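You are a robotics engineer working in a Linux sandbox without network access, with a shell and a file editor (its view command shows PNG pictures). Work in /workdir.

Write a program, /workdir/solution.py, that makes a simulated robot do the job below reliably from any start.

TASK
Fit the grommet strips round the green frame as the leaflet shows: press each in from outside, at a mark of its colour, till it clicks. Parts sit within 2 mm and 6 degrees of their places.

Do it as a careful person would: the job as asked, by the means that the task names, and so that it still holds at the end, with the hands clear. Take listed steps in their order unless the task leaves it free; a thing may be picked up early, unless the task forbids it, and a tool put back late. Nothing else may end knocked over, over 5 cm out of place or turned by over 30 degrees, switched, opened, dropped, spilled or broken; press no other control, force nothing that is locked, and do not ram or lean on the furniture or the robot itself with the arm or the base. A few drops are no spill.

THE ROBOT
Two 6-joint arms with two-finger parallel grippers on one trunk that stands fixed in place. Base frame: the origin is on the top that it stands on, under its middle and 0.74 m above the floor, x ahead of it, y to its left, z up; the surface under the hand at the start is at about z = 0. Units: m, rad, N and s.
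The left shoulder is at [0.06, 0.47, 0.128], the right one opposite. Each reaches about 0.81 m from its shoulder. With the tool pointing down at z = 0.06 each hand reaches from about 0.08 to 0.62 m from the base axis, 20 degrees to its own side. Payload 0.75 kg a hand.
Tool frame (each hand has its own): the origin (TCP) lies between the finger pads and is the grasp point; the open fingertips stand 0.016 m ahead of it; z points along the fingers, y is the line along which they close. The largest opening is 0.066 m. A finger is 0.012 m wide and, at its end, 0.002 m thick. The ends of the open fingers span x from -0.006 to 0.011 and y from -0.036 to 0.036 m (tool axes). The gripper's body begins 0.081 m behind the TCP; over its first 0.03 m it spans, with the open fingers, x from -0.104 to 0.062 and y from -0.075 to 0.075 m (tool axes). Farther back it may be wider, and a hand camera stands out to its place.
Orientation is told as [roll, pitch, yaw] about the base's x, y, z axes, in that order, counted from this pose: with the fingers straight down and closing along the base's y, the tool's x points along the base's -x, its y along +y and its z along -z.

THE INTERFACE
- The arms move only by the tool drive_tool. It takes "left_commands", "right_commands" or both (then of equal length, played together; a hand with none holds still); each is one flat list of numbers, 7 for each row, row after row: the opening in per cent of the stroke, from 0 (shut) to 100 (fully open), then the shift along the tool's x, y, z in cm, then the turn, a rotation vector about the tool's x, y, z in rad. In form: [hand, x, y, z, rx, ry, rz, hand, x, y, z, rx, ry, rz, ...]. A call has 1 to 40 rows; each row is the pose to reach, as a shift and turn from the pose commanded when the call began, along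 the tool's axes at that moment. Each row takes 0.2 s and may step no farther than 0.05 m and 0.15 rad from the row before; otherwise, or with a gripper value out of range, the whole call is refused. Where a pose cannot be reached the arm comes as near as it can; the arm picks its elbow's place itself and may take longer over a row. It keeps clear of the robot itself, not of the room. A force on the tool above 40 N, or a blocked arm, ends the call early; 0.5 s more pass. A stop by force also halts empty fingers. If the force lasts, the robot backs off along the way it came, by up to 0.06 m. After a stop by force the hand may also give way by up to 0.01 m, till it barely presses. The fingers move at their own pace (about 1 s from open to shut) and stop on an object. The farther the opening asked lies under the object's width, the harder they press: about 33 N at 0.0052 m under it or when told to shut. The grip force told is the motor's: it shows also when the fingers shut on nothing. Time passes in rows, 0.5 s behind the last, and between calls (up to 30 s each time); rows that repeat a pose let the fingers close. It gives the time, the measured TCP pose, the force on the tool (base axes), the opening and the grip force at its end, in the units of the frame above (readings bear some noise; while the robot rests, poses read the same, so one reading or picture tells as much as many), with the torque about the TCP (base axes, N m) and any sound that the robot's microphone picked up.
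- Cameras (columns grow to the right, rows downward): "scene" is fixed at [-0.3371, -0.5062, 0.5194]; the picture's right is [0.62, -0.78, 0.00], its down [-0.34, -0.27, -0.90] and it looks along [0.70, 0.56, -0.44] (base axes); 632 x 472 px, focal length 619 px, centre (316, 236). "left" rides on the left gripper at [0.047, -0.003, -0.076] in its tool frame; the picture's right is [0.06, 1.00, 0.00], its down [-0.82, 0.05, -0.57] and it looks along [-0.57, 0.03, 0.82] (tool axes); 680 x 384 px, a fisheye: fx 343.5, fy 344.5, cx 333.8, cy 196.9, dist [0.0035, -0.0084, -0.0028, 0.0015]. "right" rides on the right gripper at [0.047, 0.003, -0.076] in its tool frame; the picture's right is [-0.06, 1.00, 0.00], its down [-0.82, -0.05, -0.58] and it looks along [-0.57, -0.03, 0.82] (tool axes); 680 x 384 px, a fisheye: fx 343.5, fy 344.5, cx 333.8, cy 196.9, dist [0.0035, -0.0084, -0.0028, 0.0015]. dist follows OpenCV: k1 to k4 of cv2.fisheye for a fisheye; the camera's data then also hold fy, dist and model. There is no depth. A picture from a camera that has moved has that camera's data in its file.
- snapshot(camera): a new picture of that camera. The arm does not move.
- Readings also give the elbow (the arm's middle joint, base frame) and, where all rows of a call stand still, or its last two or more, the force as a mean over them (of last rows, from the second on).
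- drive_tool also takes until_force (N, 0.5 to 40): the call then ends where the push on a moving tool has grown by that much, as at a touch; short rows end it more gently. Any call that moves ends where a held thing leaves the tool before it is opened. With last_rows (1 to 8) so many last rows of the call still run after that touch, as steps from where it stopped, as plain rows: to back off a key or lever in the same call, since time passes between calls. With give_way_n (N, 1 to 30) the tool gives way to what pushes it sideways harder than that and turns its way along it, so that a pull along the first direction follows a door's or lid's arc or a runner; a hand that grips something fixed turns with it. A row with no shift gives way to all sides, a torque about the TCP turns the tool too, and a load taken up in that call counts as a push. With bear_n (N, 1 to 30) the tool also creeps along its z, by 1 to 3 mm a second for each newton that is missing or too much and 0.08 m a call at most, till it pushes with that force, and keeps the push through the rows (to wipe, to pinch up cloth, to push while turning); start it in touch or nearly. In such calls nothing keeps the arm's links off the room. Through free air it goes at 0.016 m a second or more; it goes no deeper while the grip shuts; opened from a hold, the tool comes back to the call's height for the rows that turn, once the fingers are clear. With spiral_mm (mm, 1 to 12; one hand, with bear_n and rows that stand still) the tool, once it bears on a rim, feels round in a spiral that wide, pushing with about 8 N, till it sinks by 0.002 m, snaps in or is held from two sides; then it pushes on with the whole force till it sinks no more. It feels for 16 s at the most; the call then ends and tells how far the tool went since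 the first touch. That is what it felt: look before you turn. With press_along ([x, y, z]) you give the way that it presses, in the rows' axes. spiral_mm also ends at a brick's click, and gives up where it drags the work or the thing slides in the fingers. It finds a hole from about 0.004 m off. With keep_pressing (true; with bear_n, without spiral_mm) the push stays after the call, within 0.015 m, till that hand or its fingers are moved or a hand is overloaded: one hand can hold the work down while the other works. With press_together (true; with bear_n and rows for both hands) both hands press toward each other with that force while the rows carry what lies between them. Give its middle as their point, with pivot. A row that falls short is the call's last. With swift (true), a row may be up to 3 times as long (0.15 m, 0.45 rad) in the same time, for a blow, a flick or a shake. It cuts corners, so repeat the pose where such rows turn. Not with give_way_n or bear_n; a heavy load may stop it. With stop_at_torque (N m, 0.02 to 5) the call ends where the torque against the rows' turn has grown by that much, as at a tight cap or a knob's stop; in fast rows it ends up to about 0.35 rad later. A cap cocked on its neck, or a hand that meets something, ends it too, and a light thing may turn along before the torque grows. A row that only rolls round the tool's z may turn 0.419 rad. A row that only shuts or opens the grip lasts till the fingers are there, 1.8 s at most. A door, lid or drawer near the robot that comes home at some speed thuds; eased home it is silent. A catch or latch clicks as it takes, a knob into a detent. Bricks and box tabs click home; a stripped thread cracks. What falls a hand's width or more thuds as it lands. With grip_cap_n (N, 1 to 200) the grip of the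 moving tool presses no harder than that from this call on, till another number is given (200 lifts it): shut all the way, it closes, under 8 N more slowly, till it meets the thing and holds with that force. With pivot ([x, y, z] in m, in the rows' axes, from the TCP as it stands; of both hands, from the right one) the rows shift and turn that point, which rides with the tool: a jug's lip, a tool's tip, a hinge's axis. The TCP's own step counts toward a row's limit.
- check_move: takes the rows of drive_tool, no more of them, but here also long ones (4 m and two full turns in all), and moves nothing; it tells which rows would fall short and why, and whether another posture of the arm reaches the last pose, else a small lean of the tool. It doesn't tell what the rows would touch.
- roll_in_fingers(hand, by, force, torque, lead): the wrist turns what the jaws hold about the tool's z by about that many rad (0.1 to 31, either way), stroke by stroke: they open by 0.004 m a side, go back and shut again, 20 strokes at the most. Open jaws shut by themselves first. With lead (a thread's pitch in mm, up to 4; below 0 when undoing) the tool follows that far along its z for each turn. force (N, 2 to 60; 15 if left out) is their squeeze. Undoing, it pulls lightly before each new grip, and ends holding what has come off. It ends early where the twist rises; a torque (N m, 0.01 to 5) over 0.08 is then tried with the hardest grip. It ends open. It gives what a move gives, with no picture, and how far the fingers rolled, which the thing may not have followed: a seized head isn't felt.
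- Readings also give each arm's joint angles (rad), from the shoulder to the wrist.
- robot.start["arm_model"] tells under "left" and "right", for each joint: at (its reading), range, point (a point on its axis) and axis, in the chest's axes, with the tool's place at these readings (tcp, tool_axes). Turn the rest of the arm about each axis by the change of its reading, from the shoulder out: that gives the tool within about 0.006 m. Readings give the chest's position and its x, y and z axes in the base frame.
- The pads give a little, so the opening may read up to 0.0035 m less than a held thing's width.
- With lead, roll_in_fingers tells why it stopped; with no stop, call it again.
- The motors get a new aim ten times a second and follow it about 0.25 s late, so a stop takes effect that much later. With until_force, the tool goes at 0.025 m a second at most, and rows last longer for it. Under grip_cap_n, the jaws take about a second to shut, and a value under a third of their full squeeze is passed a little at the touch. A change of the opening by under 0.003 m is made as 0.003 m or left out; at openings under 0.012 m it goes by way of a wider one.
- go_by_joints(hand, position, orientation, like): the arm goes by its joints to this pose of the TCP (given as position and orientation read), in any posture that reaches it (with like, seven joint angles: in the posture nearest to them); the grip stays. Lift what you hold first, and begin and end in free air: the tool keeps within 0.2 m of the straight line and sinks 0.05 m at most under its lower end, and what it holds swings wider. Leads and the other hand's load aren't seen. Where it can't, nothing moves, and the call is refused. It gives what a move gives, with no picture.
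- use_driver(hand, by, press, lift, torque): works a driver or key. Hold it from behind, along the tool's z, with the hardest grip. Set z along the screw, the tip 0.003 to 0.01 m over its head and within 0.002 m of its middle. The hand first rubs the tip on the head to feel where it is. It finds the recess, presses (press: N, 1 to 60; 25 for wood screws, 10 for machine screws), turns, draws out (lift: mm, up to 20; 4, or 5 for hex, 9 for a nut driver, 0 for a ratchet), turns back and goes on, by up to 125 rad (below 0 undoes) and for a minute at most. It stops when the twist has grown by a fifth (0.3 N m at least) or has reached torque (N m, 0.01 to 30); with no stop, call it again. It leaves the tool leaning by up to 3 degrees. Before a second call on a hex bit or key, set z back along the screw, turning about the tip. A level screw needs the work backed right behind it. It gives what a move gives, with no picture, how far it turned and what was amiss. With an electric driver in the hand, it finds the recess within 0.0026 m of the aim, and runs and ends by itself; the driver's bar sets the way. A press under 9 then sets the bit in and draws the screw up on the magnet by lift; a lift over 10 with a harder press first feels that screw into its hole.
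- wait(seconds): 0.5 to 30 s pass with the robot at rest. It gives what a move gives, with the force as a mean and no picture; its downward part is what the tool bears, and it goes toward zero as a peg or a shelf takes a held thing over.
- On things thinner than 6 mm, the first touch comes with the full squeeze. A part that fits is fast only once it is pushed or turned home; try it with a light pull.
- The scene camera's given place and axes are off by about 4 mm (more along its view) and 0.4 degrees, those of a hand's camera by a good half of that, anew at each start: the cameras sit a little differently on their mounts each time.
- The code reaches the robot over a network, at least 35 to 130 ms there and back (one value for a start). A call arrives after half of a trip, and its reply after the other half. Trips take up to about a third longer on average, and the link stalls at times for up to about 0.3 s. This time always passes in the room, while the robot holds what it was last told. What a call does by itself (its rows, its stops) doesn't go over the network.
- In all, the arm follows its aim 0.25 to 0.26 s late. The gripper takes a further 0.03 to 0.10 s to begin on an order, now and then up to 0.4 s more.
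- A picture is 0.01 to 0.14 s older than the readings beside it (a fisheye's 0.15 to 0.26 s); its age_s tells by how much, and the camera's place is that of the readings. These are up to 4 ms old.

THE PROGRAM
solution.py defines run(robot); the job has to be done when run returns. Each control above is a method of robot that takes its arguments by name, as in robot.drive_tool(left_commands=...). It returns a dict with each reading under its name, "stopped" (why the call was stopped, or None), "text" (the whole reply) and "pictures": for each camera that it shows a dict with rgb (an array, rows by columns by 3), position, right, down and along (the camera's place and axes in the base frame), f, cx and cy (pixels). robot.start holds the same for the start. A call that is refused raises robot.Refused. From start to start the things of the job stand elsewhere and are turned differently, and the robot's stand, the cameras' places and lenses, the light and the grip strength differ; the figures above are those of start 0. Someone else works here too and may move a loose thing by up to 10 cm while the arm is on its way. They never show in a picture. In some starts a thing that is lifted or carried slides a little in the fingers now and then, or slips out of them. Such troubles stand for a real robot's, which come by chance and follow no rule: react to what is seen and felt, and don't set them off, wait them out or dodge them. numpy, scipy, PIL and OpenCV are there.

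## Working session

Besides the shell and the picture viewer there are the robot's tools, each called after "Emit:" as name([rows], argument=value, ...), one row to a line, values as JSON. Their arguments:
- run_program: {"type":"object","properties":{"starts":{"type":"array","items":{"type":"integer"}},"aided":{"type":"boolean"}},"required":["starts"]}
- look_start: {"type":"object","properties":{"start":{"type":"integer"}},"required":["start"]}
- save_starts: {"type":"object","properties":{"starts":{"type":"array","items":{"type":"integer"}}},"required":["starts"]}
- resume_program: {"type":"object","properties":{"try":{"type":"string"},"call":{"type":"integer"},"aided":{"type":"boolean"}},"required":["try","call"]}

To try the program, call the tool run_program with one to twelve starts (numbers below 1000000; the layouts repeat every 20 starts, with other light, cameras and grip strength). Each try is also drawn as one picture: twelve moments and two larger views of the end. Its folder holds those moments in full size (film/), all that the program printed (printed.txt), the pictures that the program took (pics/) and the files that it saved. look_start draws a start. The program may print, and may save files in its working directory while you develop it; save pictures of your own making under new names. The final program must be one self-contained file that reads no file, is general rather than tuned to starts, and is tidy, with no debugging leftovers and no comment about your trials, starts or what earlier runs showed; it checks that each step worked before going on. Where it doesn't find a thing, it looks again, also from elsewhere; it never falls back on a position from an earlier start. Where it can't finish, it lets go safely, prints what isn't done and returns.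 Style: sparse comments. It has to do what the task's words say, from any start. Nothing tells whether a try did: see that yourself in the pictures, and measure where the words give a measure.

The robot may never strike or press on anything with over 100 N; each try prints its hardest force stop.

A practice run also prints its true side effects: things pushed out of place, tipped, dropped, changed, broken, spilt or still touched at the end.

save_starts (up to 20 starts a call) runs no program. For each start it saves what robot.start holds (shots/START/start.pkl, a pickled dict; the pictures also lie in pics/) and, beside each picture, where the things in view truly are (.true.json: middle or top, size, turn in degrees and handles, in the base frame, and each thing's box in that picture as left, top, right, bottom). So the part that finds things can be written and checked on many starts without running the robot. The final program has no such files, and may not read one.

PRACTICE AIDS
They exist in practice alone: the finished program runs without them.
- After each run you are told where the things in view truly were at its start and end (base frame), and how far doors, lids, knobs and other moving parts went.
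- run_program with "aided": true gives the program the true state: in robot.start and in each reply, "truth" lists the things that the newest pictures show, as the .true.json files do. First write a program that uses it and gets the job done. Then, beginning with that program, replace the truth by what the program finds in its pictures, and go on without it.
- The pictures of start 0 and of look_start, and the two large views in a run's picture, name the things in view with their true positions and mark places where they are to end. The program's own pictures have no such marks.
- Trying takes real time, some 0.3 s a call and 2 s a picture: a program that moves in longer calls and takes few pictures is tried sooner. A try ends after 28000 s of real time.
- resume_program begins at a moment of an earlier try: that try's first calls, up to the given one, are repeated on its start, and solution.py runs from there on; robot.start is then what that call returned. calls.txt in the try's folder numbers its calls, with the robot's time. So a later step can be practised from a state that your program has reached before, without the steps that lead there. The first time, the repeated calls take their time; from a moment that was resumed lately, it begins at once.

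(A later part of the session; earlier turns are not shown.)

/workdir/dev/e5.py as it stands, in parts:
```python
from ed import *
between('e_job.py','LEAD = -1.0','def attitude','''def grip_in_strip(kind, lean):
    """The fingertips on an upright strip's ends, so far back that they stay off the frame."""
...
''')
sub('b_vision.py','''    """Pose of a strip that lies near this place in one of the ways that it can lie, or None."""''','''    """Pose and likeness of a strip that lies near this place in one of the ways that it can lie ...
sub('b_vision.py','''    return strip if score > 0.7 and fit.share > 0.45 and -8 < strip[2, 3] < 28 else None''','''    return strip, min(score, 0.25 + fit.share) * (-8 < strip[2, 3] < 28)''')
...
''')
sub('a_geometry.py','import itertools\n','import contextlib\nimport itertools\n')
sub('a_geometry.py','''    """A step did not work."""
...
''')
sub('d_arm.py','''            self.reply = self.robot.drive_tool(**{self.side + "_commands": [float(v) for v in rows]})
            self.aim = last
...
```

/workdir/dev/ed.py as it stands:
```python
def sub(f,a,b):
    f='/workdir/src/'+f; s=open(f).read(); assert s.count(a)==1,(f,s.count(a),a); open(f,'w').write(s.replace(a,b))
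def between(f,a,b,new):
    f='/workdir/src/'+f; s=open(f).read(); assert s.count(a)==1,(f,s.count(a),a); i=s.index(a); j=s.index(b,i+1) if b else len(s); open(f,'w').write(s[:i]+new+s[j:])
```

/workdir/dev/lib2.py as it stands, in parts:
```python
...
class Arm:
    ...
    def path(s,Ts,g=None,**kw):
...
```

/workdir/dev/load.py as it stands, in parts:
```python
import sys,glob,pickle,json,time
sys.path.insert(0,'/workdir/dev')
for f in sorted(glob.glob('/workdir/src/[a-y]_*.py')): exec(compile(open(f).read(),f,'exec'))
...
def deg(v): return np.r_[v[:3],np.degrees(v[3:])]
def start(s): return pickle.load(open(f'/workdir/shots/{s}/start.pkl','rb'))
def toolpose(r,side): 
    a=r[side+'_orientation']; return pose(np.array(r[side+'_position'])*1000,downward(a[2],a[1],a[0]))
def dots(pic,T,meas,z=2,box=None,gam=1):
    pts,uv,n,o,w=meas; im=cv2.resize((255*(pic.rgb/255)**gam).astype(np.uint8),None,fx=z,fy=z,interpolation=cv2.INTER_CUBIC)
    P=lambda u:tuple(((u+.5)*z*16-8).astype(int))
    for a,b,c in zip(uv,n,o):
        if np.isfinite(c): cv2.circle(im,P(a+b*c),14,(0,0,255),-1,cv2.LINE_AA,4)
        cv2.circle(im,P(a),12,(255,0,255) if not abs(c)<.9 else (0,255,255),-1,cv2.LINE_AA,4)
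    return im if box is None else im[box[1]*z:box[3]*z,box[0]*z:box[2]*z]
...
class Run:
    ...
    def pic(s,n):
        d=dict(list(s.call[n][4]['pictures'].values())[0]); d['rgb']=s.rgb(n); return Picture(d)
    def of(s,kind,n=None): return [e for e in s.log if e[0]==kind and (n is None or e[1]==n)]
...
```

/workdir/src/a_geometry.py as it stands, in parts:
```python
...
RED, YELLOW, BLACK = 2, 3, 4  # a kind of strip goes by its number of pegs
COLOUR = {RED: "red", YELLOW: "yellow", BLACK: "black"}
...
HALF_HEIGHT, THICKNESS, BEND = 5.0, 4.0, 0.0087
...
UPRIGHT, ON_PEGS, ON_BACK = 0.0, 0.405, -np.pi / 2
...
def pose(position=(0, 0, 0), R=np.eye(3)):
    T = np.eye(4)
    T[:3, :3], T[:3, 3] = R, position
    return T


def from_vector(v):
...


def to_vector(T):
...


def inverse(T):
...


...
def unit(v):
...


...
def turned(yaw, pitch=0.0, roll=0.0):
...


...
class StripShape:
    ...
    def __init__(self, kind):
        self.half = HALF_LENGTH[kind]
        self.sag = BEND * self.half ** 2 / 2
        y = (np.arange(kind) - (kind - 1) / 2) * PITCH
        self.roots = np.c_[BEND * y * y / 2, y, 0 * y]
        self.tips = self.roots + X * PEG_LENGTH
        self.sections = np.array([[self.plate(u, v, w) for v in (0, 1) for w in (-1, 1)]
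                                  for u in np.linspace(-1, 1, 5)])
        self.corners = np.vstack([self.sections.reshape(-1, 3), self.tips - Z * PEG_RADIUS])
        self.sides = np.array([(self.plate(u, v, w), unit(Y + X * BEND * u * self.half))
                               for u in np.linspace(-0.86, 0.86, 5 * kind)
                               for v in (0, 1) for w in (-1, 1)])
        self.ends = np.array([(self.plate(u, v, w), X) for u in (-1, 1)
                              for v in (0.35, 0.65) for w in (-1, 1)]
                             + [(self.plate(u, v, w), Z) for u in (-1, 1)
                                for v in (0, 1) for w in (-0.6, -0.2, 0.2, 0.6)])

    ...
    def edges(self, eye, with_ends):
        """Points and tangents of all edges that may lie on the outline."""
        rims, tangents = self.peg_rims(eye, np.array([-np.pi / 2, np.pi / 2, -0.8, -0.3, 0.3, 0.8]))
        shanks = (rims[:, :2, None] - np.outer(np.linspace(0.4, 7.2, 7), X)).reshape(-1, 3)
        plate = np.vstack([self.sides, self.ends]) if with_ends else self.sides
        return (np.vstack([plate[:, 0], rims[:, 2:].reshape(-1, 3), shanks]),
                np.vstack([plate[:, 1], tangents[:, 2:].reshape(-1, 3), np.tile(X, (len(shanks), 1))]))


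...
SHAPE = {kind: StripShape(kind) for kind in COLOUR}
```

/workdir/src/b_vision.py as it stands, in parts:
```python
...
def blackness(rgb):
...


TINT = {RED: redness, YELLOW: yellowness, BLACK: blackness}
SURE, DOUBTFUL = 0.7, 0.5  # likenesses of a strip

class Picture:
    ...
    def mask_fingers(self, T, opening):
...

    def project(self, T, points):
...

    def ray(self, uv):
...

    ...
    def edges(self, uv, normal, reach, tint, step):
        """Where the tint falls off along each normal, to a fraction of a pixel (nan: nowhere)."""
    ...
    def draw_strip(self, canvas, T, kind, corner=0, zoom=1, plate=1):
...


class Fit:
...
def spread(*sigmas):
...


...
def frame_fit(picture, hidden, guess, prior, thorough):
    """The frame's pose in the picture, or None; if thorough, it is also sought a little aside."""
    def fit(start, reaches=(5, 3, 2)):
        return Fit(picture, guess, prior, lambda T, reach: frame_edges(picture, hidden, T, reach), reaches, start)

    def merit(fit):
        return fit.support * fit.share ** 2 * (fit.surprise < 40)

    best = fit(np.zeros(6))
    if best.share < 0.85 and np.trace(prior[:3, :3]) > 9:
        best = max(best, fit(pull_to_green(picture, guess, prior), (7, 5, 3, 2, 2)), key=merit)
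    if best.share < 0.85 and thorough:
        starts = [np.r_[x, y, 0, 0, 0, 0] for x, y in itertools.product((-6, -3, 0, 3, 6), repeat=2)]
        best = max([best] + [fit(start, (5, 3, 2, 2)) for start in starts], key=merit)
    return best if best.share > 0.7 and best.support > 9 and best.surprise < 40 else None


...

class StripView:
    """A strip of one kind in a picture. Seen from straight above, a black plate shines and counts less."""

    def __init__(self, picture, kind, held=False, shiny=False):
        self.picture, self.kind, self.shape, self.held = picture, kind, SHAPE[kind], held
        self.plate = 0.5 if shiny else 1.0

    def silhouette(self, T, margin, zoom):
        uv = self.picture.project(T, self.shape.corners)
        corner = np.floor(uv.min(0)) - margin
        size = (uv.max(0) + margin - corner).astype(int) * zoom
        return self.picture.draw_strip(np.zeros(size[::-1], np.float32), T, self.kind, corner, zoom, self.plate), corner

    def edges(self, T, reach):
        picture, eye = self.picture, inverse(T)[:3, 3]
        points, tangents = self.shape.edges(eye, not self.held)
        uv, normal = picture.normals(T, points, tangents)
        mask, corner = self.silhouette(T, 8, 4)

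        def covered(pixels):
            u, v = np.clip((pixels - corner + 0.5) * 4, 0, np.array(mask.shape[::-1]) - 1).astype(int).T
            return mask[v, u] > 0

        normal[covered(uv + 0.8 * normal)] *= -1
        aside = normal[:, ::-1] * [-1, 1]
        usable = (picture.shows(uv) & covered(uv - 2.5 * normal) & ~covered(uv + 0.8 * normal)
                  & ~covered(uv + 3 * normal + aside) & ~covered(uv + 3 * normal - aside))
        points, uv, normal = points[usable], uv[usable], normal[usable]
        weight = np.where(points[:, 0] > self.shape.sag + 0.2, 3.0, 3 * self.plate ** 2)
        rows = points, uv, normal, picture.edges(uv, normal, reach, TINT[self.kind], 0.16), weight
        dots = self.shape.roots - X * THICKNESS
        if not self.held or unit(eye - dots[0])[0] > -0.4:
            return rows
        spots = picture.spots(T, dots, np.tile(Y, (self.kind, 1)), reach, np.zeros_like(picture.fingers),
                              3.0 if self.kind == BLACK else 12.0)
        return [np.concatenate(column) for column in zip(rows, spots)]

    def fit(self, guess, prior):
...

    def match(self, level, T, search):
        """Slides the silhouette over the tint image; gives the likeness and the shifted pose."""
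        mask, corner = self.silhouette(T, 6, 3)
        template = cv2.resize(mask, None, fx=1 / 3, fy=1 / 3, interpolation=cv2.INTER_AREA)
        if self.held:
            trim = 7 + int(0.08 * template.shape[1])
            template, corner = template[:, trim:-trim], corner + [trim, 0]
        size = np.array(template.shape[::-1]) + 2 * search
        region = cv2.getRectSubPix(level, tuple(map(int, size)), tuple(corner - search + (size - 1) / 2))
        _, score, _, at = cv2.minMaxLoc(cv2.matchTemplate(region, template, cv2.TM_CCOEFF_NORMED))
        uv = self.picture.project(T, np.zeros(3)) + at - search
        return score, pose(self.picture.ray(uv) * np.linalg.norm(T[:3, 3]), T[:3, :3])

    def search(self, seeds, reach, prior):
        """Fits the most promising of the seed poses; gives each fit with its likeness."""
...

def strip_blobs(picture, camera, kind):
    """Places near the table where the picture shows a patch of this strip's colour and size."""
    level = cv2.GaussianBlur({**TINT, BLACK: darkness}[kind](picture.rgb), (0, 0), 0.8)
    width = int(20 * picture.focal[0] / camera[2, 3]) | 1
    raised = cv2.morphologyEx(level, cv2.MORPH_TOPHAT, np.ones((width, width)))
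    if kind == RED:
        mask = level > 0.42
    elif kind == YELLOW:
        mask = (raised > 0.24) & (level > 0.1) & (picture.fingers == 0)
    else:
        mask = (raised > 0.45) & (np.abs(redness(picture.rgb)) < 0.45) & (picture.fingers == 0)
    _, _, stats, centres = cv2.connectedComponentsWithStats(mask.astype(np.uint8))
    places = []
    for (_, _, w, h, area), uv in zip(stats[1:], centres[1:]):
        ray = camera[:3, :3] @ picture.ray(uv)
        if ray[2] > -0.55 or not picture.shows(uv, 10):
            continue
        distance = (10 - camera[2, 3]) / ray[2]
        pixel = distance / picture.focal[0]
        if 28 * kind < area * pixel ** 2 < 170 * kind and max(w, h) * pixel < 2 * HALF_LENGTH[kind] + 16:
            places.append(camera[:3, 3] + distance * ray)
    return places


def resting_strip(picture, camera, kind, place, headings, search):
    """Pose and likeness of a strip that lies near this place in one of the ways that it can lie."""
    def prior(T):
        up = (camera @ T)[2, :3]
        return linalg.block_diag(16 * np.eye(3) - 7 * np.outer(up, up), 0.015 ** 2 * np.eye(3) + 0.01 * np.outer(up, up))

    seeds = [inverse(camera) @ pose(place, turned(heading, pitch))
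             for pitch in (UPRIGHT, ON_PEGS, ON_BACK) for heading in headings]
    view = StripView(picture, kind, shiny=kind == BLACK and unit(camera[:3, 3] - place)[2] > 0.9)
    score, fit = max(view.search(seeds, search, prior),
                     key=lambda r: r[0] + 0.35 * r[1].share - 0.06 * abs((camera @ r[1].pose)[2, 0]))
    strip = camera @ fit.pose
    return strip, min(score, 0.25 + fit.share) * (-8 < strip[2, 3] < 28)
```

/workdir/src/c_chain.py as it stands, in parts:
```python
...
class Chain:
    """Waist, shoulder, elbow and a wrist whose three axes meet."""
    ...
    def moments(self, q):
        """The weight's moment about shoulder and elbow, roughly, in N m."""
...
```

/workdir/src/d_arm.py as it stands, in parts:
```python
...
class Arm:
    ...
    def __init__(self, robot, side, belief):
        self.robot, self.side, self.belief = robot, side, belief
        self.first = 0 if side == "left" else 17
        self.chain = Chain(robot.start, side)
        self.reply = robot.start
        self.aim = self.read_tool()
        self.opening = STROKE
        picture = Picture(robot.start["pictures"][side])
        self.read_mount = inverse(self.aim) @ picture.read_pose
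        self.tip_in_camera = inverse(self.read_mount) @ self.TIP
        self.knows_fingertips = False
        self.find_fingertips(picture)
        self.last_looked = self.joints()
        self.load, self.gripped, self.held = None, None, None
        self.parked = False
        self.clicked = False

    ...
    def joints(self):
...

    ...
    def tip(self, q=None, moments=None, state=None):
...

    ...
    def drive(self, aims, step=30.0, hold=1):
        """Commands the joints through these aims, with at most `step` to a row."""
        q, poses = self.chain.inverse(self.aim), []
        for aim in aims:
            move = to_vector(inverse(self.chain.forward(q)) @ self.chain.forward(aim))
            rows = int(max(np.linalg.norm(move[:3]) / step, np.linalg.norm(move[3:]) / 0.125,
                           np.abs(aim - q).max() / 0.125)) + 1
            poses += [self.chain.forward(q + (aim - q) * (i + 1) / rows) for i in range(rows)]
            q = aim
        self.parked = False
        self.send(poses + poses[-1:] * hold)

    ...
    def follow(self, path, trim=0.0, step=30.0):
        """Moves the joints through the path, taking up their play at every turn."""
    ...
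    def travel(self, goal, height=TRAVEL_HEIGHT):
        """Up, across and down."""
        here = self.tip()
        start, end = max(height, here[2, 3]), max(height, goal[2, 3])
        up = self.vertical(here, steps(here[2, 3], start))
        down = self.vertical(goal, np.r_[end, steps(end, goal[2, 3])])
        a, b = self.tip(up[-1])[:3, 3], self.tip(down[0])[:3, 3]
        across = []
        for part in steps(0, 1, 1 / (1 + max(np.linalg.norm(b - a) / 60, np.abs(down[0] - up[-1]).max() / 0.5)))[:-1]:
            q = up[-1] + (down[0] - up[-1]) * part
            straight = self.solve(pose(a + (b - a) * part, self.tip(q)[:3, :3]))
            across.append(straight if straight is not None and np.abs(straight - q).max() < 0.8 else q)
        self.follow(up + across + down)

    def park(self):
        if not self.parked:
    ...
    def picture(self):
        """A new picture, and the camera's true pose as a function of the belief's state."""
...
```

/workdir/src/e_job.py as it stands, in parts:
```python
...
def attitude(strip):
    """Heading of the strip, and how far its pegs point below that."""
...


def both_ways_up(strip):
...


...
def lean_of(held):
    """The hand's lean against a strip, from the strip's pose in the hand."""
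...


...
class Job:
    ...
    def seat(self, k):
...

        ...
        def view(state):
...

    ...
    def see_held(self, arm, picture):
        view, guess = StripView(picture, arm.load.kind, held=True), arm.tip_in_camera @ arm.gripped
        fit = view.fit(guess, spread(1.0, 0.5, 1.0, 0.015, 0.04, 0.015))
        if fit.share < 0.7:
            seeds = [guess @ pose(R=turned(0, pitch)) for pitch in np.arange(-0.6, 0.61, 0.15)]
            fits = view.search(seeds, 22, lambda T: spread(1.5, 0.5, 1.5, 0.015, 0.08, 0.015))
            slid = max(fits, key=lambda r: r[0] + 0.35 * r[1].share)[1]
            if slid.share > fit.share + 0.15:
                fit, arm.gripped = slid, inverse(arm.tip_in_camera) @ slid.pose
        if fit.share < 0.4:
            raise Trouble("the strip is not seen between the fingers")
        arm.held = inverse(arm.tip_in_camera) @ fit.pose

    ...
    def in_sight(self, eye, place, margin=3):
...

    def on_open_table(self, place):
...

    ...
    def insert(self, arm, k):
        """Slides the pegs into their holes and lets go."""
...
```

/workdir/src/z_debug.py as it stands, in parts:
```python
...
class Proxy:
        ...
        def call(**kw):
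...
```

```bash
cd /workdir; cat dev/t58.py; python3 dev/t58.py 036_start11:56 036_start6:89
```

```text
from load import *
ims=[]
for a in sys.argv[1:]:
    name,n=a.split(':'); n=int(n); r=Run(name); e=r.of('frame',n)[0]; guess,prior,entered,load_,w=e[11]; tip=e[7]; p=r.pic(n); p.mask_fingers(tip,w); hidden=np.zeros_like(p.fingers)
    for kind,k in entered: p.draw_strip(hidden,guess@RING.seat(k)@pose(-X),kind)
    if load_: p.draw_strip(hidden,tip@load_[1],load_[0])
    hidden=cv2.dilate(hidden,np.ones((7,7)))|p.fingers
    f=Fit(p,guess,prior,lambda T,reach:frame_edges(p,hidden,T,reach),(5,3,2)); T=f.pose; m=frame_edges(p,hidden,T,3)
    eye=inverse(T)[:3,3]; j=np.linalg.norm(m[0]-eye,axis=1).argmin(); u=np.median(m[1][np.linalg.norm(m[0]-eye,axis=1)<140],0).astype(int)
    P=m[0][j]; print(a,f.share,'angle',np.degrees(np.arctan2((eye-P)@unit(P*[1,1,0]),(eye-P)[2])))
    ims.append(dots(p,T,m,8,(u[0]-85,u[1]-22,u[0]+85,u[1]+22),.6))
montage(ims,1)
036_start11:56 0.6666666666666666 angle 20.657138519798576
036_start6:89 0.9655172413793104 angle 13.118964376593437
```

View /workdir/tmp/m.png

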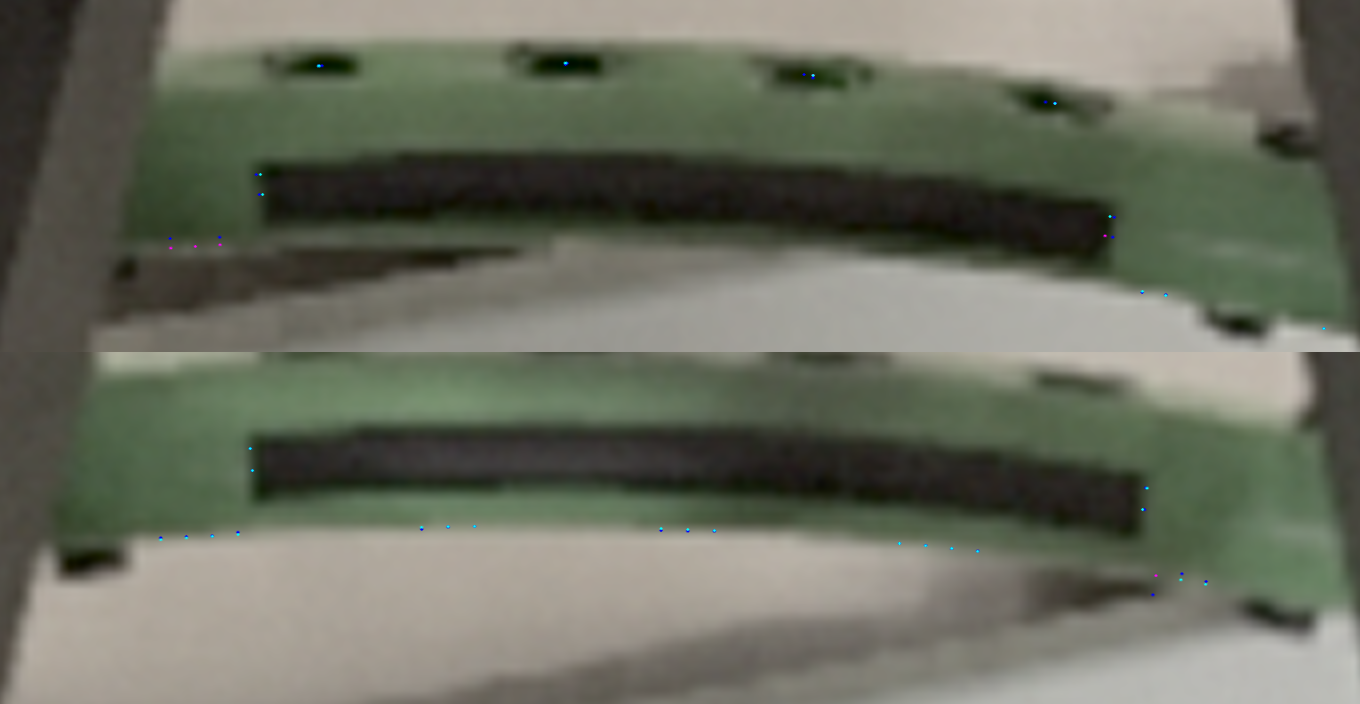

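```bash
cd /workdir; cat > /tmp/p.py <<'E'
import sys; sys.path.insert(0,'/workdir/dev')
from ed import *
sub('a_geometry.py','''        plate = np.vstack([self.sides, self.ends]) if with_ends else self.sides
''','''        # A face that is seen at a grazing angle mirrors the table, so its edges mislead.
        facing = np.einsum("ij,ikj->ik", unit(eye - self.sides[:, 0]), self.sides[:, 2:])
        plate = self.sides[(np.abs(facing - 0.13) > 0.13).all(1), :2]
        plate = np.vstack([plate, self.ends]) if with_ends else plate
''')
sub('a_geometry.py','''unit(Y + X * BEND * u * self.half))
''','''unit(Y + X * BEND * u * self.half), X * (1 - 2 * v), Z * w)
''')
sub('b_vision.py','best.share > 0.7 and best.support','best.share > min(0.7, 0.5 + best.surprise / 30) and best.support')
sub('d_arm.py','''        self.last_looked = self.joints()
''','''        self.last_looked = self.joints()
        self.droop = np.zeros(2)  # of shoulder and elbow, for each N m
''')
sub('d_arm.py','''        for aim in aims:
            move''','''        for aim in aims:
            aim = aim + np.r_[0, self.droop * self.chain.moments(aim), 0, 0, 0]
            move''')
sub('d_arm.py','''        self.follow(up + across + down)
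''','''        self.follow(up + across + down)
        self.droop += 0.3 * np.clip((down[-1] - self.joints())[1:3], -0.03, 0.03) / (self.chain.moments(down[-1]) + 1)
''')
E
python3 /tmp/p.py; cat > dev/t66.py <<'E'
import sys; sys.path.insert(0,'/workdir/dev')
from load import *
for name in sys.argv[1:]:
    r=Run(name); H=r.of('held'); last=-9; 
    for e in H:
        n=e[1]
        # first look after a grip
        c=r.call[n-2]
        if c[2]=='drive_tool' and c[3][e[2]+'_commands'][0]==0 and r.call[n-3][2]=='drive_tool' and r.call[n-3][3].get(e[2]+'_commands',[0])[0]>0: g=e[4]; first=True
        else: first=False
        lean=lean_of(inverse(e[6])@g)
        if not .2<lean<.7 or n>400: continue
        p=r.pic(n); f=StripView(p,e[3],held=True).fit(g,spread(1.0,0.5,1.0,0.015,0.04,0.015))
        print(name[4:],n,'*' if first else ' ',e[3],'lean %.2f'%lean,'old',deg(to_vector(inverse(g)@e[5]))[[0,2,4]],'new',deg(f.change)[[0,2,4]],'%.2f'%f.share)
E
python3 dev/t66.py 036_start6 036_start11 035_start4 | head -50
```

```text
start6 55 * 4 lean 0.43 old [ 2.12 -0.7  -1.76] new [ 2.06 -0.5  -0.76] 0.90
start6 57   4 lean 0.43 old [ 1.99 -0.26  1.29] new [ 2.05 -0.46  0.19] 0.88
start6 81 * 4 lean 0.42 old [ 1.46 -0.79 -2.56] new [ 1.31 -0.43 -0.48] 0.90
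start6 83   4 lean 0.42 old [ 1.77 -1.63 -5.09] new [ 1.27 -0.7  -0.91] 0.99
start6 87   4 lean 0.42 old [ 1.79 -1.63 -5.03] new [ 1.27 -0.71 -0.69] 1.00
start6 89   4 lean 0.42 old [ 1.8  -1.64 -5.04] new [ 1.27 -0.73 -0.69] 1.00
start6 222 * 4 lean 0.43 old [ 1.14 -0.34 -0.9 ] new [ 1.11 -0.26 -0.4 ] 0.88
start6 224   4 lean 0.43 old [ 1.48 -1.49 -4.3 ] new [ 1.1  -0.68 -0.86] 1.00
start6 228   4 lean 0.43 old [ 1.51  2.97 -4.82] new [ 2.4   3.18 -2.9 ] 0.63
start6 230   4 lean 0.43 old [  3.65   1.43 -34.29] new [ 2.53  3.28 -3.03] 0.63
start6 232   4 lean 0.43 old [  3.7    1.63 -34.2 ] new [ 2.31  3.6  -2.75] 0.49
start6 234   4 lean 0.43 old [  3.68   1.69 -34.09] new [ 2.33  3.57 -2.82] 0.46
start6 241   4 lean 0.43 old [  3.38  -3.05 -39.24] new [ 1.54  0.76 -1.81] 0.87
start6 245   4 lean 0.43 old [  3.23  -2.7  -36.13] new [ 1.66  0.67 -2.78] 1.00
start11 48 * 4 lean 0.37 old [0.26 0.65 1.19] new [ 0.41  0.3  -0.23] 0.92
start11 50   4 lean 0.37 old [0.24 0.32 0.32] new [ 0.37  0.04 -0.66] 0.99
start11 54   4 lean 0.37 old [0.21 0.32 0.09] new [ 0.33  0.07 -0.84] 1.00
start11 56   4 lean 0.37 old [0.21 0.33 0.03] new [ 0.33  0.08 -0.88] 1.00
start11 60   4 lean 0.37 old [ 1.21 -0.92 -7.71] new [ 0.46 -0.08 -0.35] 0.91
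start4 69 * 4 lean 0.43 old [ 0.9  -0.67 -1.64] new [ 0.83 -0.4  -0.66] 0.92
start4 71   4 lean 0.43 old [ 1.36 -1.46 -5.3 ] new [ 0.77 -0.64 -0.31] 0.99
start4 75   4 lean 0.43 old [ 1.42 -1.53 -5.45] new [ 0.82 -0.72 -1.02] 1.00
start4 77   4 lean 0.43 old [ 1.44 -1.54 -5.47] new [ 0.83 -0.73 -0.97] 1.00
start4 79   4 lean 0.43 old [ 1.44 -1.57 -5.42] new [ 0.83 -0.75 -1.  ] 1.00
start4 81   4 lean 0.43 old [ 1.45 -1.55 -5.35] new [ 0.85 -0.78 -0.83] 1.00
start4 170 * 3 lean 0.22 old [0.44 0.18 0.38] new [0.45 0.11 0.29] 0.79
start4 172   3 lean 0.22 old [ 0.28  0.26 -1.12] new [ 0.35  0.1  -1.39] 1.00
start4 176   3 lean 0.22 old [ 0.34  0.15 -1.35] new [ 0.39  0.05 -1.49] 1.00
start4 178   3 lean 0.22 old [ 0.37  0.06 -1.14] new [ 0.35  0.1  -1.05] 1.00
start4 183   3 lean 0.22 old [0.28 0.11 0.02] new [ 0.35 -0.01 -0.28] 1.00
```

```bash
cd /workdir; cat > dev/t67.py <<'E'
import sys; sys.path.insert(0,'/workdir/dev')
from load import *
r=Run(sys.argv[1]); side=sys.argv[2]; k=float(sys.argv[3]); n0,n1=map(int,sys.argv[4:6])
class Fake: start=start(0)
ch=Chain(r.start,side); job=Job(Fake); arm=job.left if side=='left' else job.right; arm.chain=ch
job.belief.state=[f for f in r.of('frame') if f[1]<=n1][-1][8]
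h=[e for e in r.of('held') if e[1]<=n0][-1]; held=inverse(h[6])@h[5]
aim=toolpose(r.start,side)
def rel(T): return (inverse(job.seat(k))@arm.tip(ch.inverse(T))@held)[:3,3]
for n,e in sorted(r.call.items()):
    if e[2]=='drive_tool' and side+'_commands' in e[3]:
        rows=np.array(e[3][side+'_commands']).reshape(-1,7); P=[aim@from_vector(np.r_[row[1:4]*10,row[4:]]) for row in rows]; aim=P[-1]
        if e[4]['stopped']: aim=toolpose(e[4],side)
        if n0<=n<=n1:
            print(n,' '.join('(%.0f,%.0f)'%tuple(rel(T)[[0,2]]) for T in P),'=> got',rel(toolpose(e[4],side)),'q err',np.round((ch.inverse(aim)-ch.inverse(toolpose(e[4],side)))*1e3),'elbow %.2f'%(ch.inverse(aim)[2]-ch.straight))
E
python3 dev/t67.py 036_start6 left 23 223 227
```

```text
223 (250,-56) (250,-34) (250,-11) (250,11) (251,33) (251,55) (248,41) (229,41) (210,41) (190,41) (171,41) (152,41) (133,41) (113,40) (94,40) (74,40) (55,40) (35,40) (16,39) (17,35) (18,23) (18,23) => got [19.03 -3.01 21.22] q err [ -6.  -7.   4.  12. -10.   1.] elbow 0.79
225 (17,14) (-5,17) (-26,19) (-25,15) (-27,-11) (-27,-11) => got [-24.87  -1.53 -12.64] q err [-8. -7.  5. 13. -8.  5.] elbow 0.65
226 (-27,-6) (-28,-1) (-28,4) (-29,8) (-30,13) (-26,9) (-22,9) (-17,9) (-17,9) => got [-19.7   -4.27 -10.62] q err [  7. -40.  14.   8. -12.   6.] elbow 0.71
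227 (-21,13) (-22,17) (-23,21) (-23,25) (-20,21) (-15,21) (-10,21) (-10,21) => got [-12.33   1.34   1.97] q err [  4. -37.  11.  10.  -9.   4.] elbow 0.76
```

```bash
cd /workdir; cat > dev/t68.py <<'E'
import sys; sys.path.insert(0,'/workdir/dev')
from load import *
def prior_for(camera):
    def prior(T):
        up = (camera @ T)[2, :3]
        return linalg.block_diag(16 * np.eye(3) - 7 * np.outer(up, up), 0.015 ** 2 * np.eye(3) + 0.01 * np.outer(up, up))
    return prior
cnt=0
for name in sys.argv[1:]:
    r=Run(name); m=0
    for e in r.of('spot'):
        n,side,kind,planned,got,camera,tip=e[1:8]
        if kind!=4 or unit(camera[:3,3]-planned[:3,3])[2]<.9 or abs(attitude(planned)[1])>.1: continue
        m+=1
        if m>7: break
        p=r.pic(n); p.mask_fingers(tip,50); out=''
        for plate in (.2,.5,.9):
            out+=' |'
            for pitch in (UPRIGHT,ON_PEGS,ON_BACK):
                v=StripView(p,kind); v.plate=plate
                seeds=[inverse(camera)@pose(planned[:3,3],turned(h,pitch)) for h in attitude(planned)[0]+np.array([-.15,0,.15])]
                s,f=max(v.search(seeds,42,prior_for(camera)),key=lambda r:r[0]+.35*r[1].share)
                out+=' %.2f/%.2f'%(s,f.share)
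                if pitch==UPRIGHT: out+=' z%2.0f'%(camera@f.pose)[2,3]
        print(name[4:],n,'%.2f'%unit(camera[:3,3]-planned[:3,3])[2],out)
E
python3 dev/t68.py 036_start6 036_start11 035_start4 035_start6 034_start19
```

```text
start6 44 0.99  | 0.65/0.87 z10 0.63/0.88 0.53/0.67 | 0.62/0.83 z11 0.63/0.81 0.60/0.35 | 0.53/0.76 z11 0.55/0.73 0.57/0.30
start6 48 0.99  | 0.83/1.00 z 8 0.84/0.98 0.54/0.12 | 0.86/0.98 z 8 0.87/0.92 0.59/0.28 | 0.79/0.93 z 8 0.76/0.82 0.53/0.25
start6 64 0.99  | 0.76/0.82 z 8 0.75/0.94 0.49/0.21 | 0.73/0.82 z 8 0.73/0.82 0.55/0.31 | 0.60/0.71 z 9 0.61/0.73 0.50/0.34
start6 74 0.99  | 0.68/0.93 z 8 0.71/0.86 0.50/0.64 | 0.66/0.89 z 8 0.69/0.80 0.52/0.37 | 0.56/0.81 z 8 0.58/0.72 0.51/0.28
start6 76 0.99  | 0.83/0.99 z 8 0.83/0.97 0.55/0.22 | 0.86/0.97 z 8 0.85/0.90 0.53/0.19 | 0.79/0.91 z 8 0.75/0.79 0.40/0.41
start6 149 0.99  | 0.52/0.66 z 4 0.60/0.91 0.50/0.64 | 0.58/0.62 z 4 0.76/0.90 0.63/0.33 | 0.58/0.56 z 5 0.79/0.89 0.61/0.34
start6 170 0.99  | 0.70/0.98 z 7 0.74/0.92 0.49/0.64 | 0.71/0.94 z 7 0.75/0.89 0.46/0.30 | 0.62/0.86 z 7 0.64/0.80 0.46/0.26
start11 42 0.99  | 0.81/0.99 z 6 0.83/0.98 0.52/0.22 | 0.79/0.96 z 6 0.80/0.92 0.49/0.31 | 0.68/0.89 z 6 0.66/0.83 0.43/0.38
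start11 44 0.99  | 0.79/0.98 z 5 0.81/0.99 0.48/0.19 | 0.78/0.93 z 5 0.80/0.92 0.50/0.31 | 0.67/0.88 z 6 0.67/0.82 0.48/0.27
start11 71 0.99  | 0.54/0.81 z 5 0.58/0.84 0.43/0.12 | 0.50/0.81 z 5 0.56/0.77 0.51/0.28 | 0.40/0.81 z 6 0.47/0.72 0.52/0.25
start11 76 0.99  | 0.50/0.73 z 5 0.54/0.76 0.43/0.22 | 0.53/0.72 z 5 0.60/0.75 0.54/0.30 | 0.48/0.68 z 5 0.58/0.70 0.58/0.41
start11 86 0.99  | 0.52/0.86 z 6 0.56/0.82 0.40/0.16 | 0.48/0.85 z 6 0.54/0.77 0.49/0.31 | 0.40/0.81 z 6 0.45/0.70 0.61/0.24
start11 91 0.99  | 0.49/0.72 z 5 0.53/0.72 0.45/0.09 | 0.49/0.72 z 5 0.58/0.70 0.53/0.27 | 0.43/0.67 z 6 0.54/0.66 0.65/0.36
start11 96 0.99  | 0.51/0.72 z 5 0.55/0.74 0.41/0.15 | 0.51/0.69 z 5 0.59/0.73 0.50/0.34 | 0.45/0.65 z 6 0.55/0.67 0.57/0.44
start4 31 0.93  | 0.74/0.98 z13 0.73/0.79 0.54/0.69 | 0.83/0.94 z13 0.84/0.73 0.69/0.50 | 0.83/0.95 z13 0.83/0.67 0.71/0.47
start4 64 0.99  | 0.82/0.98 z 6 0.83/0.98 0.52/0.19 | 0.79/0.94 z 7 0.79/0.90 0.54/0.09 | 0.67/0.87 z 7 0.65/0.80 0.46/0.30
start6 40 1.00  | 0.71/0.99 z10 0.69/0.94 0.51/0.55 | 0.72/0.97 z10 0.71/0.86 0.56/0.38 | 0.64/0.91 z10 0.63/0.75 0.53/0.23
start6 43 1.00  | 0.84/0.99 z 8 0.84/0.97 0.52/0.19 | 0.83/0.96 z 8 0.83/0.86 0.59/0.28 | 0.72/0.89 z 8 0.70/0.76 0.57/0.28
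start6 50 1.00  | 0.57/0.73 z 5 0.66/1.00 0.51/0.22 | 0.64/0.70 z 6 0.85/1.00 0.64/0.22 | 0.64/0.60 z 6 0.89/1.00 0.64/0.22
start6 71 1.00  | 0.71/0.98 z10 0.68/0.95 0.50/0.53 | 0.74/0.94 z10 0.72/0.89 0.56/0.32 | 0.68/0.92 z10 0.66/0.77 0.51/0.24
start6 74 1.00  | 0.85/0.99 z 8 0.86/0.97 0.56/0.28 | 0.83/0.95 z 8 0.83/0.86 0.62/0.28 | 0.72/0.89 z 8 0.70/0.68 0.59/0.28
start6 99 0.99  | 0.49/0.31 z 9 0.53/0.35 0.77/0.94 | 0.49/0.19 z10 0.55/0.08 0.88/0.97 | 0.52/0.13 z 5 0.65/0.21 0.83/0.97
start6 125 1.00  | 0.62/0.75 z 3 0.69/1.00 0.49/0.22 | 0.68/0.71 z 3 0.85/1.00 0.62/0.22 | 0.66/0.62 z 3 0.86/1.00 0.63/0.28
start19 27 1.00  | 0.77/1.00 z14 0.78/0.97 0.51/0.28 | 0.87/0.96 z14 0.89/0.86 0.60/0.31 | 0.88/0.92 z14 0.87/0.74 0.59/0.31
start19 56 0.99  | 0.75/0.99 z 5 0.75/0.98 0.48/0.19 | 0.71/0.97 z 5 0.70/0.89 0.50/0.19 | 0.58/0.91 z 5 0.57/0.78 0.53/0.34
start19 61 0.99  | 0.76/0.99 z 5 0.75/0.97 0.49/0.19 | 0.70/0.97 z 5 0.70/0.87 0.53/0.19 | 0.57/0.90 z 5 0.57/0.73 0.54/0.34
start19 66 0.99  | 0.75/0.99 z 5 0.75/0.97 0.49/0.16 | 0.71/0.97 z 5 0.70/0.88 0.49/0.22 | 0.58/0.89 z 5 0.56/0.74 0.43/0.34
start19 71 0.99  | 0.76/0.99 z 5 0.76/0.97 0.48/0.19 | 0.71/0.97 z 5 0.71/0.87 0.48/0.28 | 0.57/0.91 z 5 0.57/0.79 0.52/0.34
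start19 76 0.99  | 0.76/0.99 z 5 0.76/0.97 0.49/0.19 | 0.72/0.97 z 5 0.71/0.87 0.48/0.22 | 0.58/0.91 z 5 0.57/0.78 0.47/0.31
start19 81 0.99  | 0.77/0.99 z 5 0.76/0.97 0.48/0.19 | 0.72/0.96 z 5 0.71/0.85 0.53/0.25 | 0.59/0.90 z 5 0.57/0.77 0.46/0.34
```

```bash
cd /workdir; cat > dev/t69.py <<'E'
import sys; sys.path.insert(0,'/workdir/dev')
from load import *
ims=[]
for a in sys.argv[1:]:
    name,n=a.split(':'); r=Run(name); n=int(n); p=r.pic(n); e=r.of('spot',n)[0]; p.mask_fingers(e[7],50)
    T=inverse(e[6])@e[4]; c=p.project(T,np.array([3.,0,0])).astype(int); box=(c[0]-100,c[1]-55,c[0]+100,c[1]+55)
    lv=blackness(p.rgb); f=p.fingers>0; lv=np.where(f,np.median(lv[~f]),lv); lv=lv[box[1]:box[3],box[0]:box[2]]
    g=cv2.resize(((lv-lv.min())/np.ptp(lv)*255).astype(np.uint8),None,fx=2,fy=2)
    ims.append(np.vstack([dots(p,T,[np.zeros((0,2))]*5,z=2,box=box),np.dstack([g]*3)]))
Image.fromarray(np.hstack(ims)).save('/workdir/tmp/m.png')
E
python3 dev/t69.py 036_start11:76 036_start11:71 036_start6:44
```

```text
(no output)
```

View /workdir/tmp/m.png

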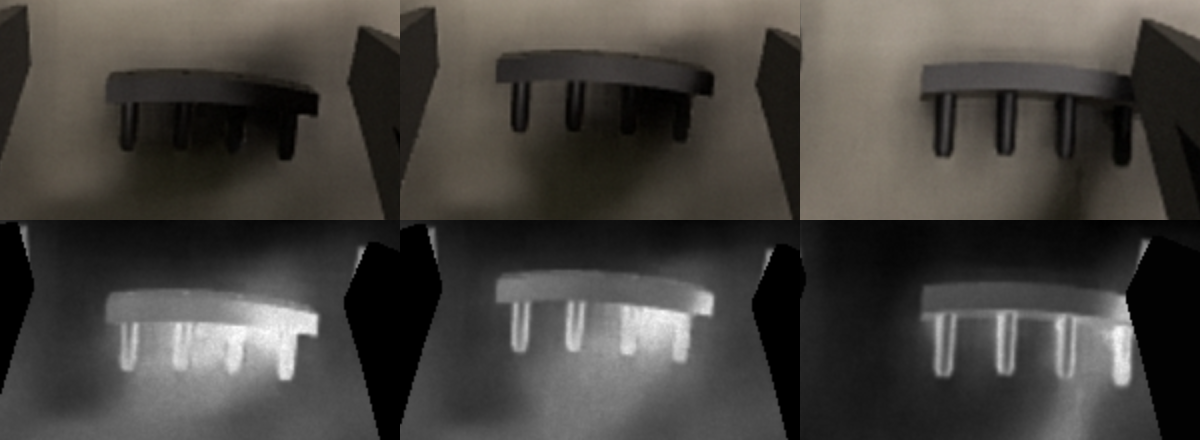

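```bash
cd /workdir; cat > /tmp/p.py <<'E'
import sys; sys.path.insert(0,'/workdir/dev')
from ed import *
between('b_vision.py','class StripView','    def edges(self, T','''class StripView:
    """A strip of one kind in a picture. Seen from straight above, a black plate shines and counts less."""

    def __init__(self, picture, kind, held=False, shiny=False):
        self.picture, self.kind, self.shape, self.held = picture, kind, SHAPE[kind], held
        self.plate = 0.5 if shiny else 1.0

    def silhouette(self, T, margin, zoom):
        uv = self.picture.project(T, self.shape.corners)
        corner = np.floor(uv.min(0)) - margin
        canvas = np.zeros((uv.max(0) + margin - corner).astype(int)[::-1] * zoom, np.float32)
        return self.picture.draw_strip(canvas, T, self.kind, corner, zoom, self.plate), corner

''')
between('b_vision.py','    def match(self','def strip_blobs','''    def match(self, level, blur, T, search):
        """Slides the silhouette over the tint image; gives the likeness and the shifted pose."""
        mask, corner = self.silhouette(T, 6, 3)
        template = cv2.resize(mask, None, fx=1 / 3, fy=1 / 3, interpolation=cv2.INTER_AREA)
        template -= cv2.GaussianBlur(template, (0, 0), blur, borderType=cv2.BORDER_CONSTANT)
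        if self.held:
            trim = 7 + int(0.08 * template.shape[1])
            template, corner = template[:, trim:-trim], corner + [trim, 0]
        size = np.array(template.shape[::-1]) + 2 * search
        region = cv2.getRectSubPix(level, tuple(map(int, size)), tuple(corner - search + (size - 1) / 2))
        _, score, _, at = cv2.minMaxLoc(cv2.matchTemplate(region, template, cv2.TM_CCOEFF_NORMED))
        uv = self.picture.project(T, np.zeros(3)) + at - search
        return score, pose(self.picture.ray(uv) * np.linalg.norm(T[:3, 3]), T[:3, :3])

    def search(self, seeds, reach, prior):
        """Fits the most promising of the seed poses; gives each fit with its likeness."""
        level, seen = TINT[self.kind](self.picture.rgb), np.float32(self.picture.fingers == 0)
        blur = BLUR * self.picture.focal[0] / np.linalg.norm(seeds[0][:3, 3])
        shading = cv2.GaussianBlur(level * seen, (0, 0), blur) / (cv2.GaussianBlur(seen, (0, 0), blur) + 1e-6)
        level = (level - shading) * seen
        matches = sorted((self.match(level, blur, T, reach) for T in seeds), key=lambda match: -match[0])
        fits = [self.fit(T, prior(T)) for _, T in matches[:5]]
        return [(self.match(level, blur, fit.pose, 1)[0], fit) for fit in fits]


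''')
sub('b_vision.py','SURE, DOUBTFUL =','BLUR = float(__import__("os").environ.get("BLUR", 3))\nSURE, DOUBTFUL =')
E
cp src/b_vision.py tmp/b_vision_before_hp.py; python3 /tmp/p.py; sed -i 's/for plate in (.2,.5,.9)/for plate in (.3,.5,1.)/; s/if m>7/if m>5/' dev/t68.py; for b in 1.5 3; do echo BLUR $b; BLUR=$b python3 dev/t68.py 036_start6 036_start11 035_start6 | sed 's/ z..//g'; done
```

```text
BLUR 1.5
start6 44 0.99  | 0.64/0.87 0.54/0.87 0.22/0.47 | 0.63/0.84 0.53/0.81 0.29/0.36 | 0.54/0.77 0.44/0.72 0.26/0.38
start6 48 0.99  | 0.82/0.99 0.80/0.97 0.21/0.06 | 0.83/0.98 0.77/0.92 0.16/0.00 | 0.77/0.92 0.57/0.81 0.12/0.28
start6 64 0.99  | 0.63/0.67 0.53/0.69 0.13/0.16 | 0.71/0.80 0.51/0.65 0.22/0.25 | 0.60/0.70 0.42/0.51 0.25/0.35
start6 74 0.99  | 0.73/0.92 0.73/0.84 0.18/0.07 | 0.73/0.89 0.69/0.80 0.09/0.28 | 0.65/0.79 0.49/0.68 0.15/0.27
start6 76 0.99  | 0.81/0.99 0.78/0.95 0.14/0.07 | 0.83/0.96 0.74/0.90 0.09/0.16 | 0.77/0.89 0.55/0.76 0.14/0.28
start11 42 0.99  | 0.79/0.99 0.79/0.95 0.02/0.25 | 0.80/0.96 0.75/0.91 0.09/0.19 | 0.73/0.87 0.56/0.81 0.13/0.28
start11 44 0.99  | 0.77/0.96 0.78/0.97 0.01/0.24 | 0.78/0.93 0.74/0.92 0.07/0.28 | 0.71/0.88 0.55/0.80 0.21/0.00
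start11 71 0.99  | 0.58/0.81 0.60/0.81 0.15/0.09 | 0.59/0.81 0.59/0.77 0.12/0.16 | 0.57/0.79 0.48/0.70 0.23/0.22
start11 76 0.99  | 0.50/0.73 0.52/0.75 0.18/0.22 | 0.52/0.72 0.53/0.75 0.20/0.19 | 0.51/0.67 0.46/0.69 0.21/0.21
start11 86 0.99  | 0.55/0.87 0.56/0.81 0.21/0.19 | 0.56/0.85 0.54/0.78 0.19/0.26 | 0.52/0.80 0.43/0.69 0.22/0.28
start6 40 1.00  | 0.74/0.98 0.54/0.72 0.14/0.25 | 0.73/0.97 0.53/0.67 0.25/0.38 | 0.64/0.89 0.50/0.73 0.25/0.36
start6 43 1.00  | 0.82/0.99 0.78/0.93 0.11/0.07 | 0.82/0.96 0.74/0.86 0.15/0.00 | 0.74/0.88 0.55/0.70 0.15/0.27
start6 50 1.00  | 0.48/0.72 0.67/1.00 0.16/0.25 | 0.48/0.70 0.77/1.00 0.14/0.28 | 0.42/0.44 0.84/1.00 0.25/0.50
start6 71 1.00  | 0.71/0.97 0.60/0.91 0.15/0.28 | 0.71/0.94 0.59/0.89 0.26/0.34 | 0.64/0.89 0.49/0.75 0.25/0.37
start6 74 1.00  | 0.81/0.98 0.79/0.94 0.21/0.00 | 0.80/0.95 0.73/0.86 0.16/0.00 | 0.71/0.87 0.52/0.70 0.14/0.25
BLUR 3
start6 44 0.99  | 0.72/0.87 0.65/0.85 0.38/0.47 | 0.70/0.84 0.63/0.81 0.43/0.32 | 0.58/0.77 0.52/0.72 0.34/0.38
start6 48 0.99  | 0.88/0.99 0.86/0.97 0.29/0.28 | 0.89/0.98 0.84/0.92 0.26/0.28 | 0.82/0.92 0.66/0.81 0.17/0.34
start6 64 0.99  | 0.81/0.81 0.76/0.88 0.35/0.28 | 0.80/0.82 0.73/0.82 0.37/0.38 | 0.67/0.68 0.56/0.71 0.28/0.38
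start6 74 0.99  | 0.79/0.92 0.79/0.84 0.17/0.22 | 0.78/0.89 0.75/0.80 0.38/0.36 | 0.67/0.79 0.55/0.68 0.26/0.30
start6 76 0.99  | 0.88/0.99 0.85/0.95 0.33/0.22 | 0.89/0.96 0.83/0.90 0.21/0.16 | 0.82/0.89 0.64/0.76 0.26/0.00
start11 42 0.99  | 0.87/0.99 0.87/0.95 0.21/0.22 | 0.86/0.96 0.84/0.91 0.33/0.25 | 0.77/0.87 0.64/0.81 0.24/0.34
start11 44 0.99  | 0.85/0.96 0.86/0.97 0.35/0.25 | 0.85/0.93 0.83/0.92 0.28/0.19 | 0.76/0.88 0.64/0.80 0.31/0.00
start11 71 0.99  | 0.60/0.81 0.62/0.81 0.27/0.19 | 0.61/0.81 0.62/0.77 0.21/0.19 | 0.57/0.79 0.52/0.71 0.20/0.34
start11 76 0.99  | 0.53/0.73 0.55/0.75 0.30/0.22 | 0.56/0.72 0.58/0.75 0.33/0.19 | 0.55/0.67 0.53/0.69 0.33/0.21
start11 86 0.99  | 0.59/0.87 0.60/0.81 0.30/0.06 | 0.59/0.85 0.59/0.78 0.29/0.26 | 0.53/0.80 0.48/0.69 0.28/0.28
start6 40 1.00  | 0.82/0.98 0.74/0.92 0.35/0.53 | 0.81/0.97 0.73/0.85 0.40/0.31 | 0.72/0.89 0.59/0.73 0.27/0.34
start6 43 1.00  | 0.88/0.99 0.86/0.93 0.28/0.07 | 0.88/0.96 0.83/0.86 0.26/0.25 | 0.78/0.88 0.64/0.71 0.25/0.00
start6 50 1.00  | 0.55/0.72 0.71/1.00 0.28/0.25 | 0.56/0.70 0.82/1.00 0.32/0.47 | 0.54/0.44 0.89/1.00 0.40/0.50
start6 71 1.00  | 0.80/0.97 0.71/0.91 0.33/0.42 | 0.80/0.94 0.71/0.89 0.32/0.32 | 0.74/0.89 0.60/0.77 0.21/0.28
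start6 74 1.00  | 0.88/0.98 0.87/0.94 0.27/0.12 | 0.87/0.95 0.83/0.86 0.28/0.28 | 0.75/0.88 0.62/0.70 0.20/0.25
```

```bash
cd /workdir; cat > /tmp/p.py <<'E'
import sys; sys.path.insert(0,'/workdir/dev')
from ed import *
between('b_vision.py','class StripView','    def silhouette','''class StripView:
    """A strip of one kind in a picture: held, or resting and with `up` known in the camera's axes."""

    def __init__(self, picture, kind, up=None):
        self.picture, self.kind, self.shape, self.up = picture, kind, SHAPE[kind], up
        self.held = up is None

    def plate(self, T):
        """How much the plate counts; a black one shines where it stands upright under the camera."""
        shines = self.kind == BLACK and not self.held and min(-unit(T[:3, 3]) @ self.up + 0.08, T[:3, 2] @ self.up) > 0.98
        return 0.5 if shines else 1.0

''')
sub('b_vision.py','corner, zoom, self.plate)','corner, zoom, self.plate(T))')
sub('b_vision.py','3 * self.plate ** 2','3 * self.plate(T) ** 2')
sub('b_vision.py','''    view = StripView(picture, kind, shiny=kind == BLACK and unit(camera[:3, 3] - place)[2] > 0.9)
    score, fit = max(view.search(seeds, search, prior),''','''    score, fit = max(StripView(picture, kind, camera[2, :3]).search(seeds, search, prior),''')
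sub('b_vision.py','BLUR = float(__import__("os").environ.get("BLUR", 3))\n','')
sub('b_vision.py','blur = BLUR * self','blur = 3.5 * self')
sub('e_job.py','StripView(picture, arm.load.kind, held=True)','StripView(picture, arm.load.kind)')
E
python3 /tmp/p.py; cat > dev/t70.py <<'E'
import sys; sys.path.insert(0,'/workdir/dev')
from load import *
good={2:[],3:[],4:[]}; bad=[]; flips=[]
for name in sys.argv[1:]:
    r=Run(name); tip={e[2]:e[7] for e in r.of('frame')}; seen=[]
    S=r.of('strips')
    class Fake: start=start(0)
    job=Job(Fake); job.belief.state=r.of('frame')[6][8]
    for e in S:
        n,cam=e[1],e[2]
        if any(np.linalg.norm(cam-c)<12 for c in seen): continue
        seen.append(cam)
        if len(seen)>18: break
        side=list(r.call[n][4]['pictures'])[0]; p=r.pic(n); p.mask_fingers(tip[side],r.call[n-1][4][side+'_gripper_width']*1000)
        for kind in COLOUR:
            for place in strip_blobs(p,cam,kind):
                if not job.in_sight(cam[:3,3],place): continue
                w,l=resting_strip(p,cam,kind,place,np.arange(24)*np.pi/12,5)
                if not job.on_open_table(w[:3,3]): continue
                known=[T for s in S for k,T in s[5] if k==kind and np.linalg.norm((T-w)[:2,3])<14]
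                if known:
                    good[kind].append(l)
                    if l<.6 or abs(abs(attitude(both_ways_up(w)[0])[1])-abs(attitude(both_ways_up(known[0])[0])[1]))>.2: flips.append((name[2:],n,kind,round(l,2),np.round(w[:3,3]),round(attitude(w)[1],1)))
                else: bad.append((round(l,2),name[2:],n,kind,tuple(np.round(w[:3,3]).astype(int).tolist())))
for k in good: print(k,len(good[k]),np.percentile(good[k],[0,3,10,25,50,90]))
print(len(bad),*sorted(bad)[::-1][:12],sep='\n'); print(*flips[:16],sep='\n')
E
(python3 dev/t70.py 036_start6 034_start7 035_start4 > tmp/a.txt & python3 dev/t70.py 036_start11 033_start1 035_start19 034_start19 > tmp/b.txt; wait); cat tmp/a.txt tmp/b.txt | sed 's/np.float64//g'
```

```text
2 28 [0.08 0.41 0.82 0.84 0.87 0.92]
3 28 [0.43 0.5  0.59 0.67 0.77 0.84]
4 41 [0.48 0.5  0.73 0.8  0.82 0.85]
14
((0.48), '6_start6', 264, 4, (225, -142, 9))
((0.46), '6_start6', 269, 4, (230, -142, 9))
((0.45), '6_start6', 269, 4, (153, -79, 9))
((0.44), '6_start6', 260, 4, (227, -143, 8))
((0.41), '6_start6', 262, 4, (-67, 26, 8))
((0.38), '6_start6', 266, 4, (154, -71, 8))
((0.37), '6_start6', 129, 3, (297, -182, 12))
((0.37), '4_start7', 403, 4, (220, -88, 7))
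((0.36), '6_start6', 264, 4, (151, -77, 11))
((0.36), '5_start4', 40, 4, (-54, -7, 9))
((0.35), '5_start4', 40, 4, (41, 21, 7))
((0.34), '5_start4', 40, 3, (418, -195, 13))
('6_start6', 24, 3, (0.51), array([ 313., -242.,    9.]), (0.0))
('6_start6', 120, 2, (0.49), array([ 251., -180.,    9.]), (0.4))
('6_start6', 264, 3, (0.53), array([ 317., -249.,    8.]), (0.0))
('6_start6', 266, 2, (0.08), array([ 255., -306.,   10.]), (0.0))
('4_start7', 20, 4, (0.56), array([ 370., -148.,    9.]), (0.0))
('5_start4', 20, 4, (0.48), array([ 417., -345.,   11.]), (-0.0))
('5_start4', 22, 3, (0.43), array([ 313., -366.,   10.]), (-0.0))
('5_start4', 27, 4, (0.59), array([297., -48.,  11.]), (0.4))
('5_start4', 27, 4, (0.48), array([ 418., -282.,   11.]), (0.0))
2 28 [0.74 0.76 0.79 0.84 0.87 0.91]
3 30 [0.48 0.62 0.68 0.73 0.77 0.85]
4 46 [0.48 0.58 0.71 0.78 0.81 0.85]
5
((0.53), '4_start19', 24, 4, (232, -141, 11))
((0.41), '5_start19', 123, 4, (-64, 28, 7))
((0.4), '5_start19', 22, 4, (336, -38, 5))
((0.38), '4_start19', 22, 4, (336, -38, 6))
((0.26), '3_start1', 24, 3, (416, -146, 13))
('6_start11', 20, 4, (0.48), array([ 409., -349.,   11.]), (-0.0))
('3_start1', 20, 3, (0.48), array([ 316., -306.,    9.]), (0.0))
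('3_start1', 20, 4, (0.54), array([ 373., -149.,    9.]), (0.0))
```

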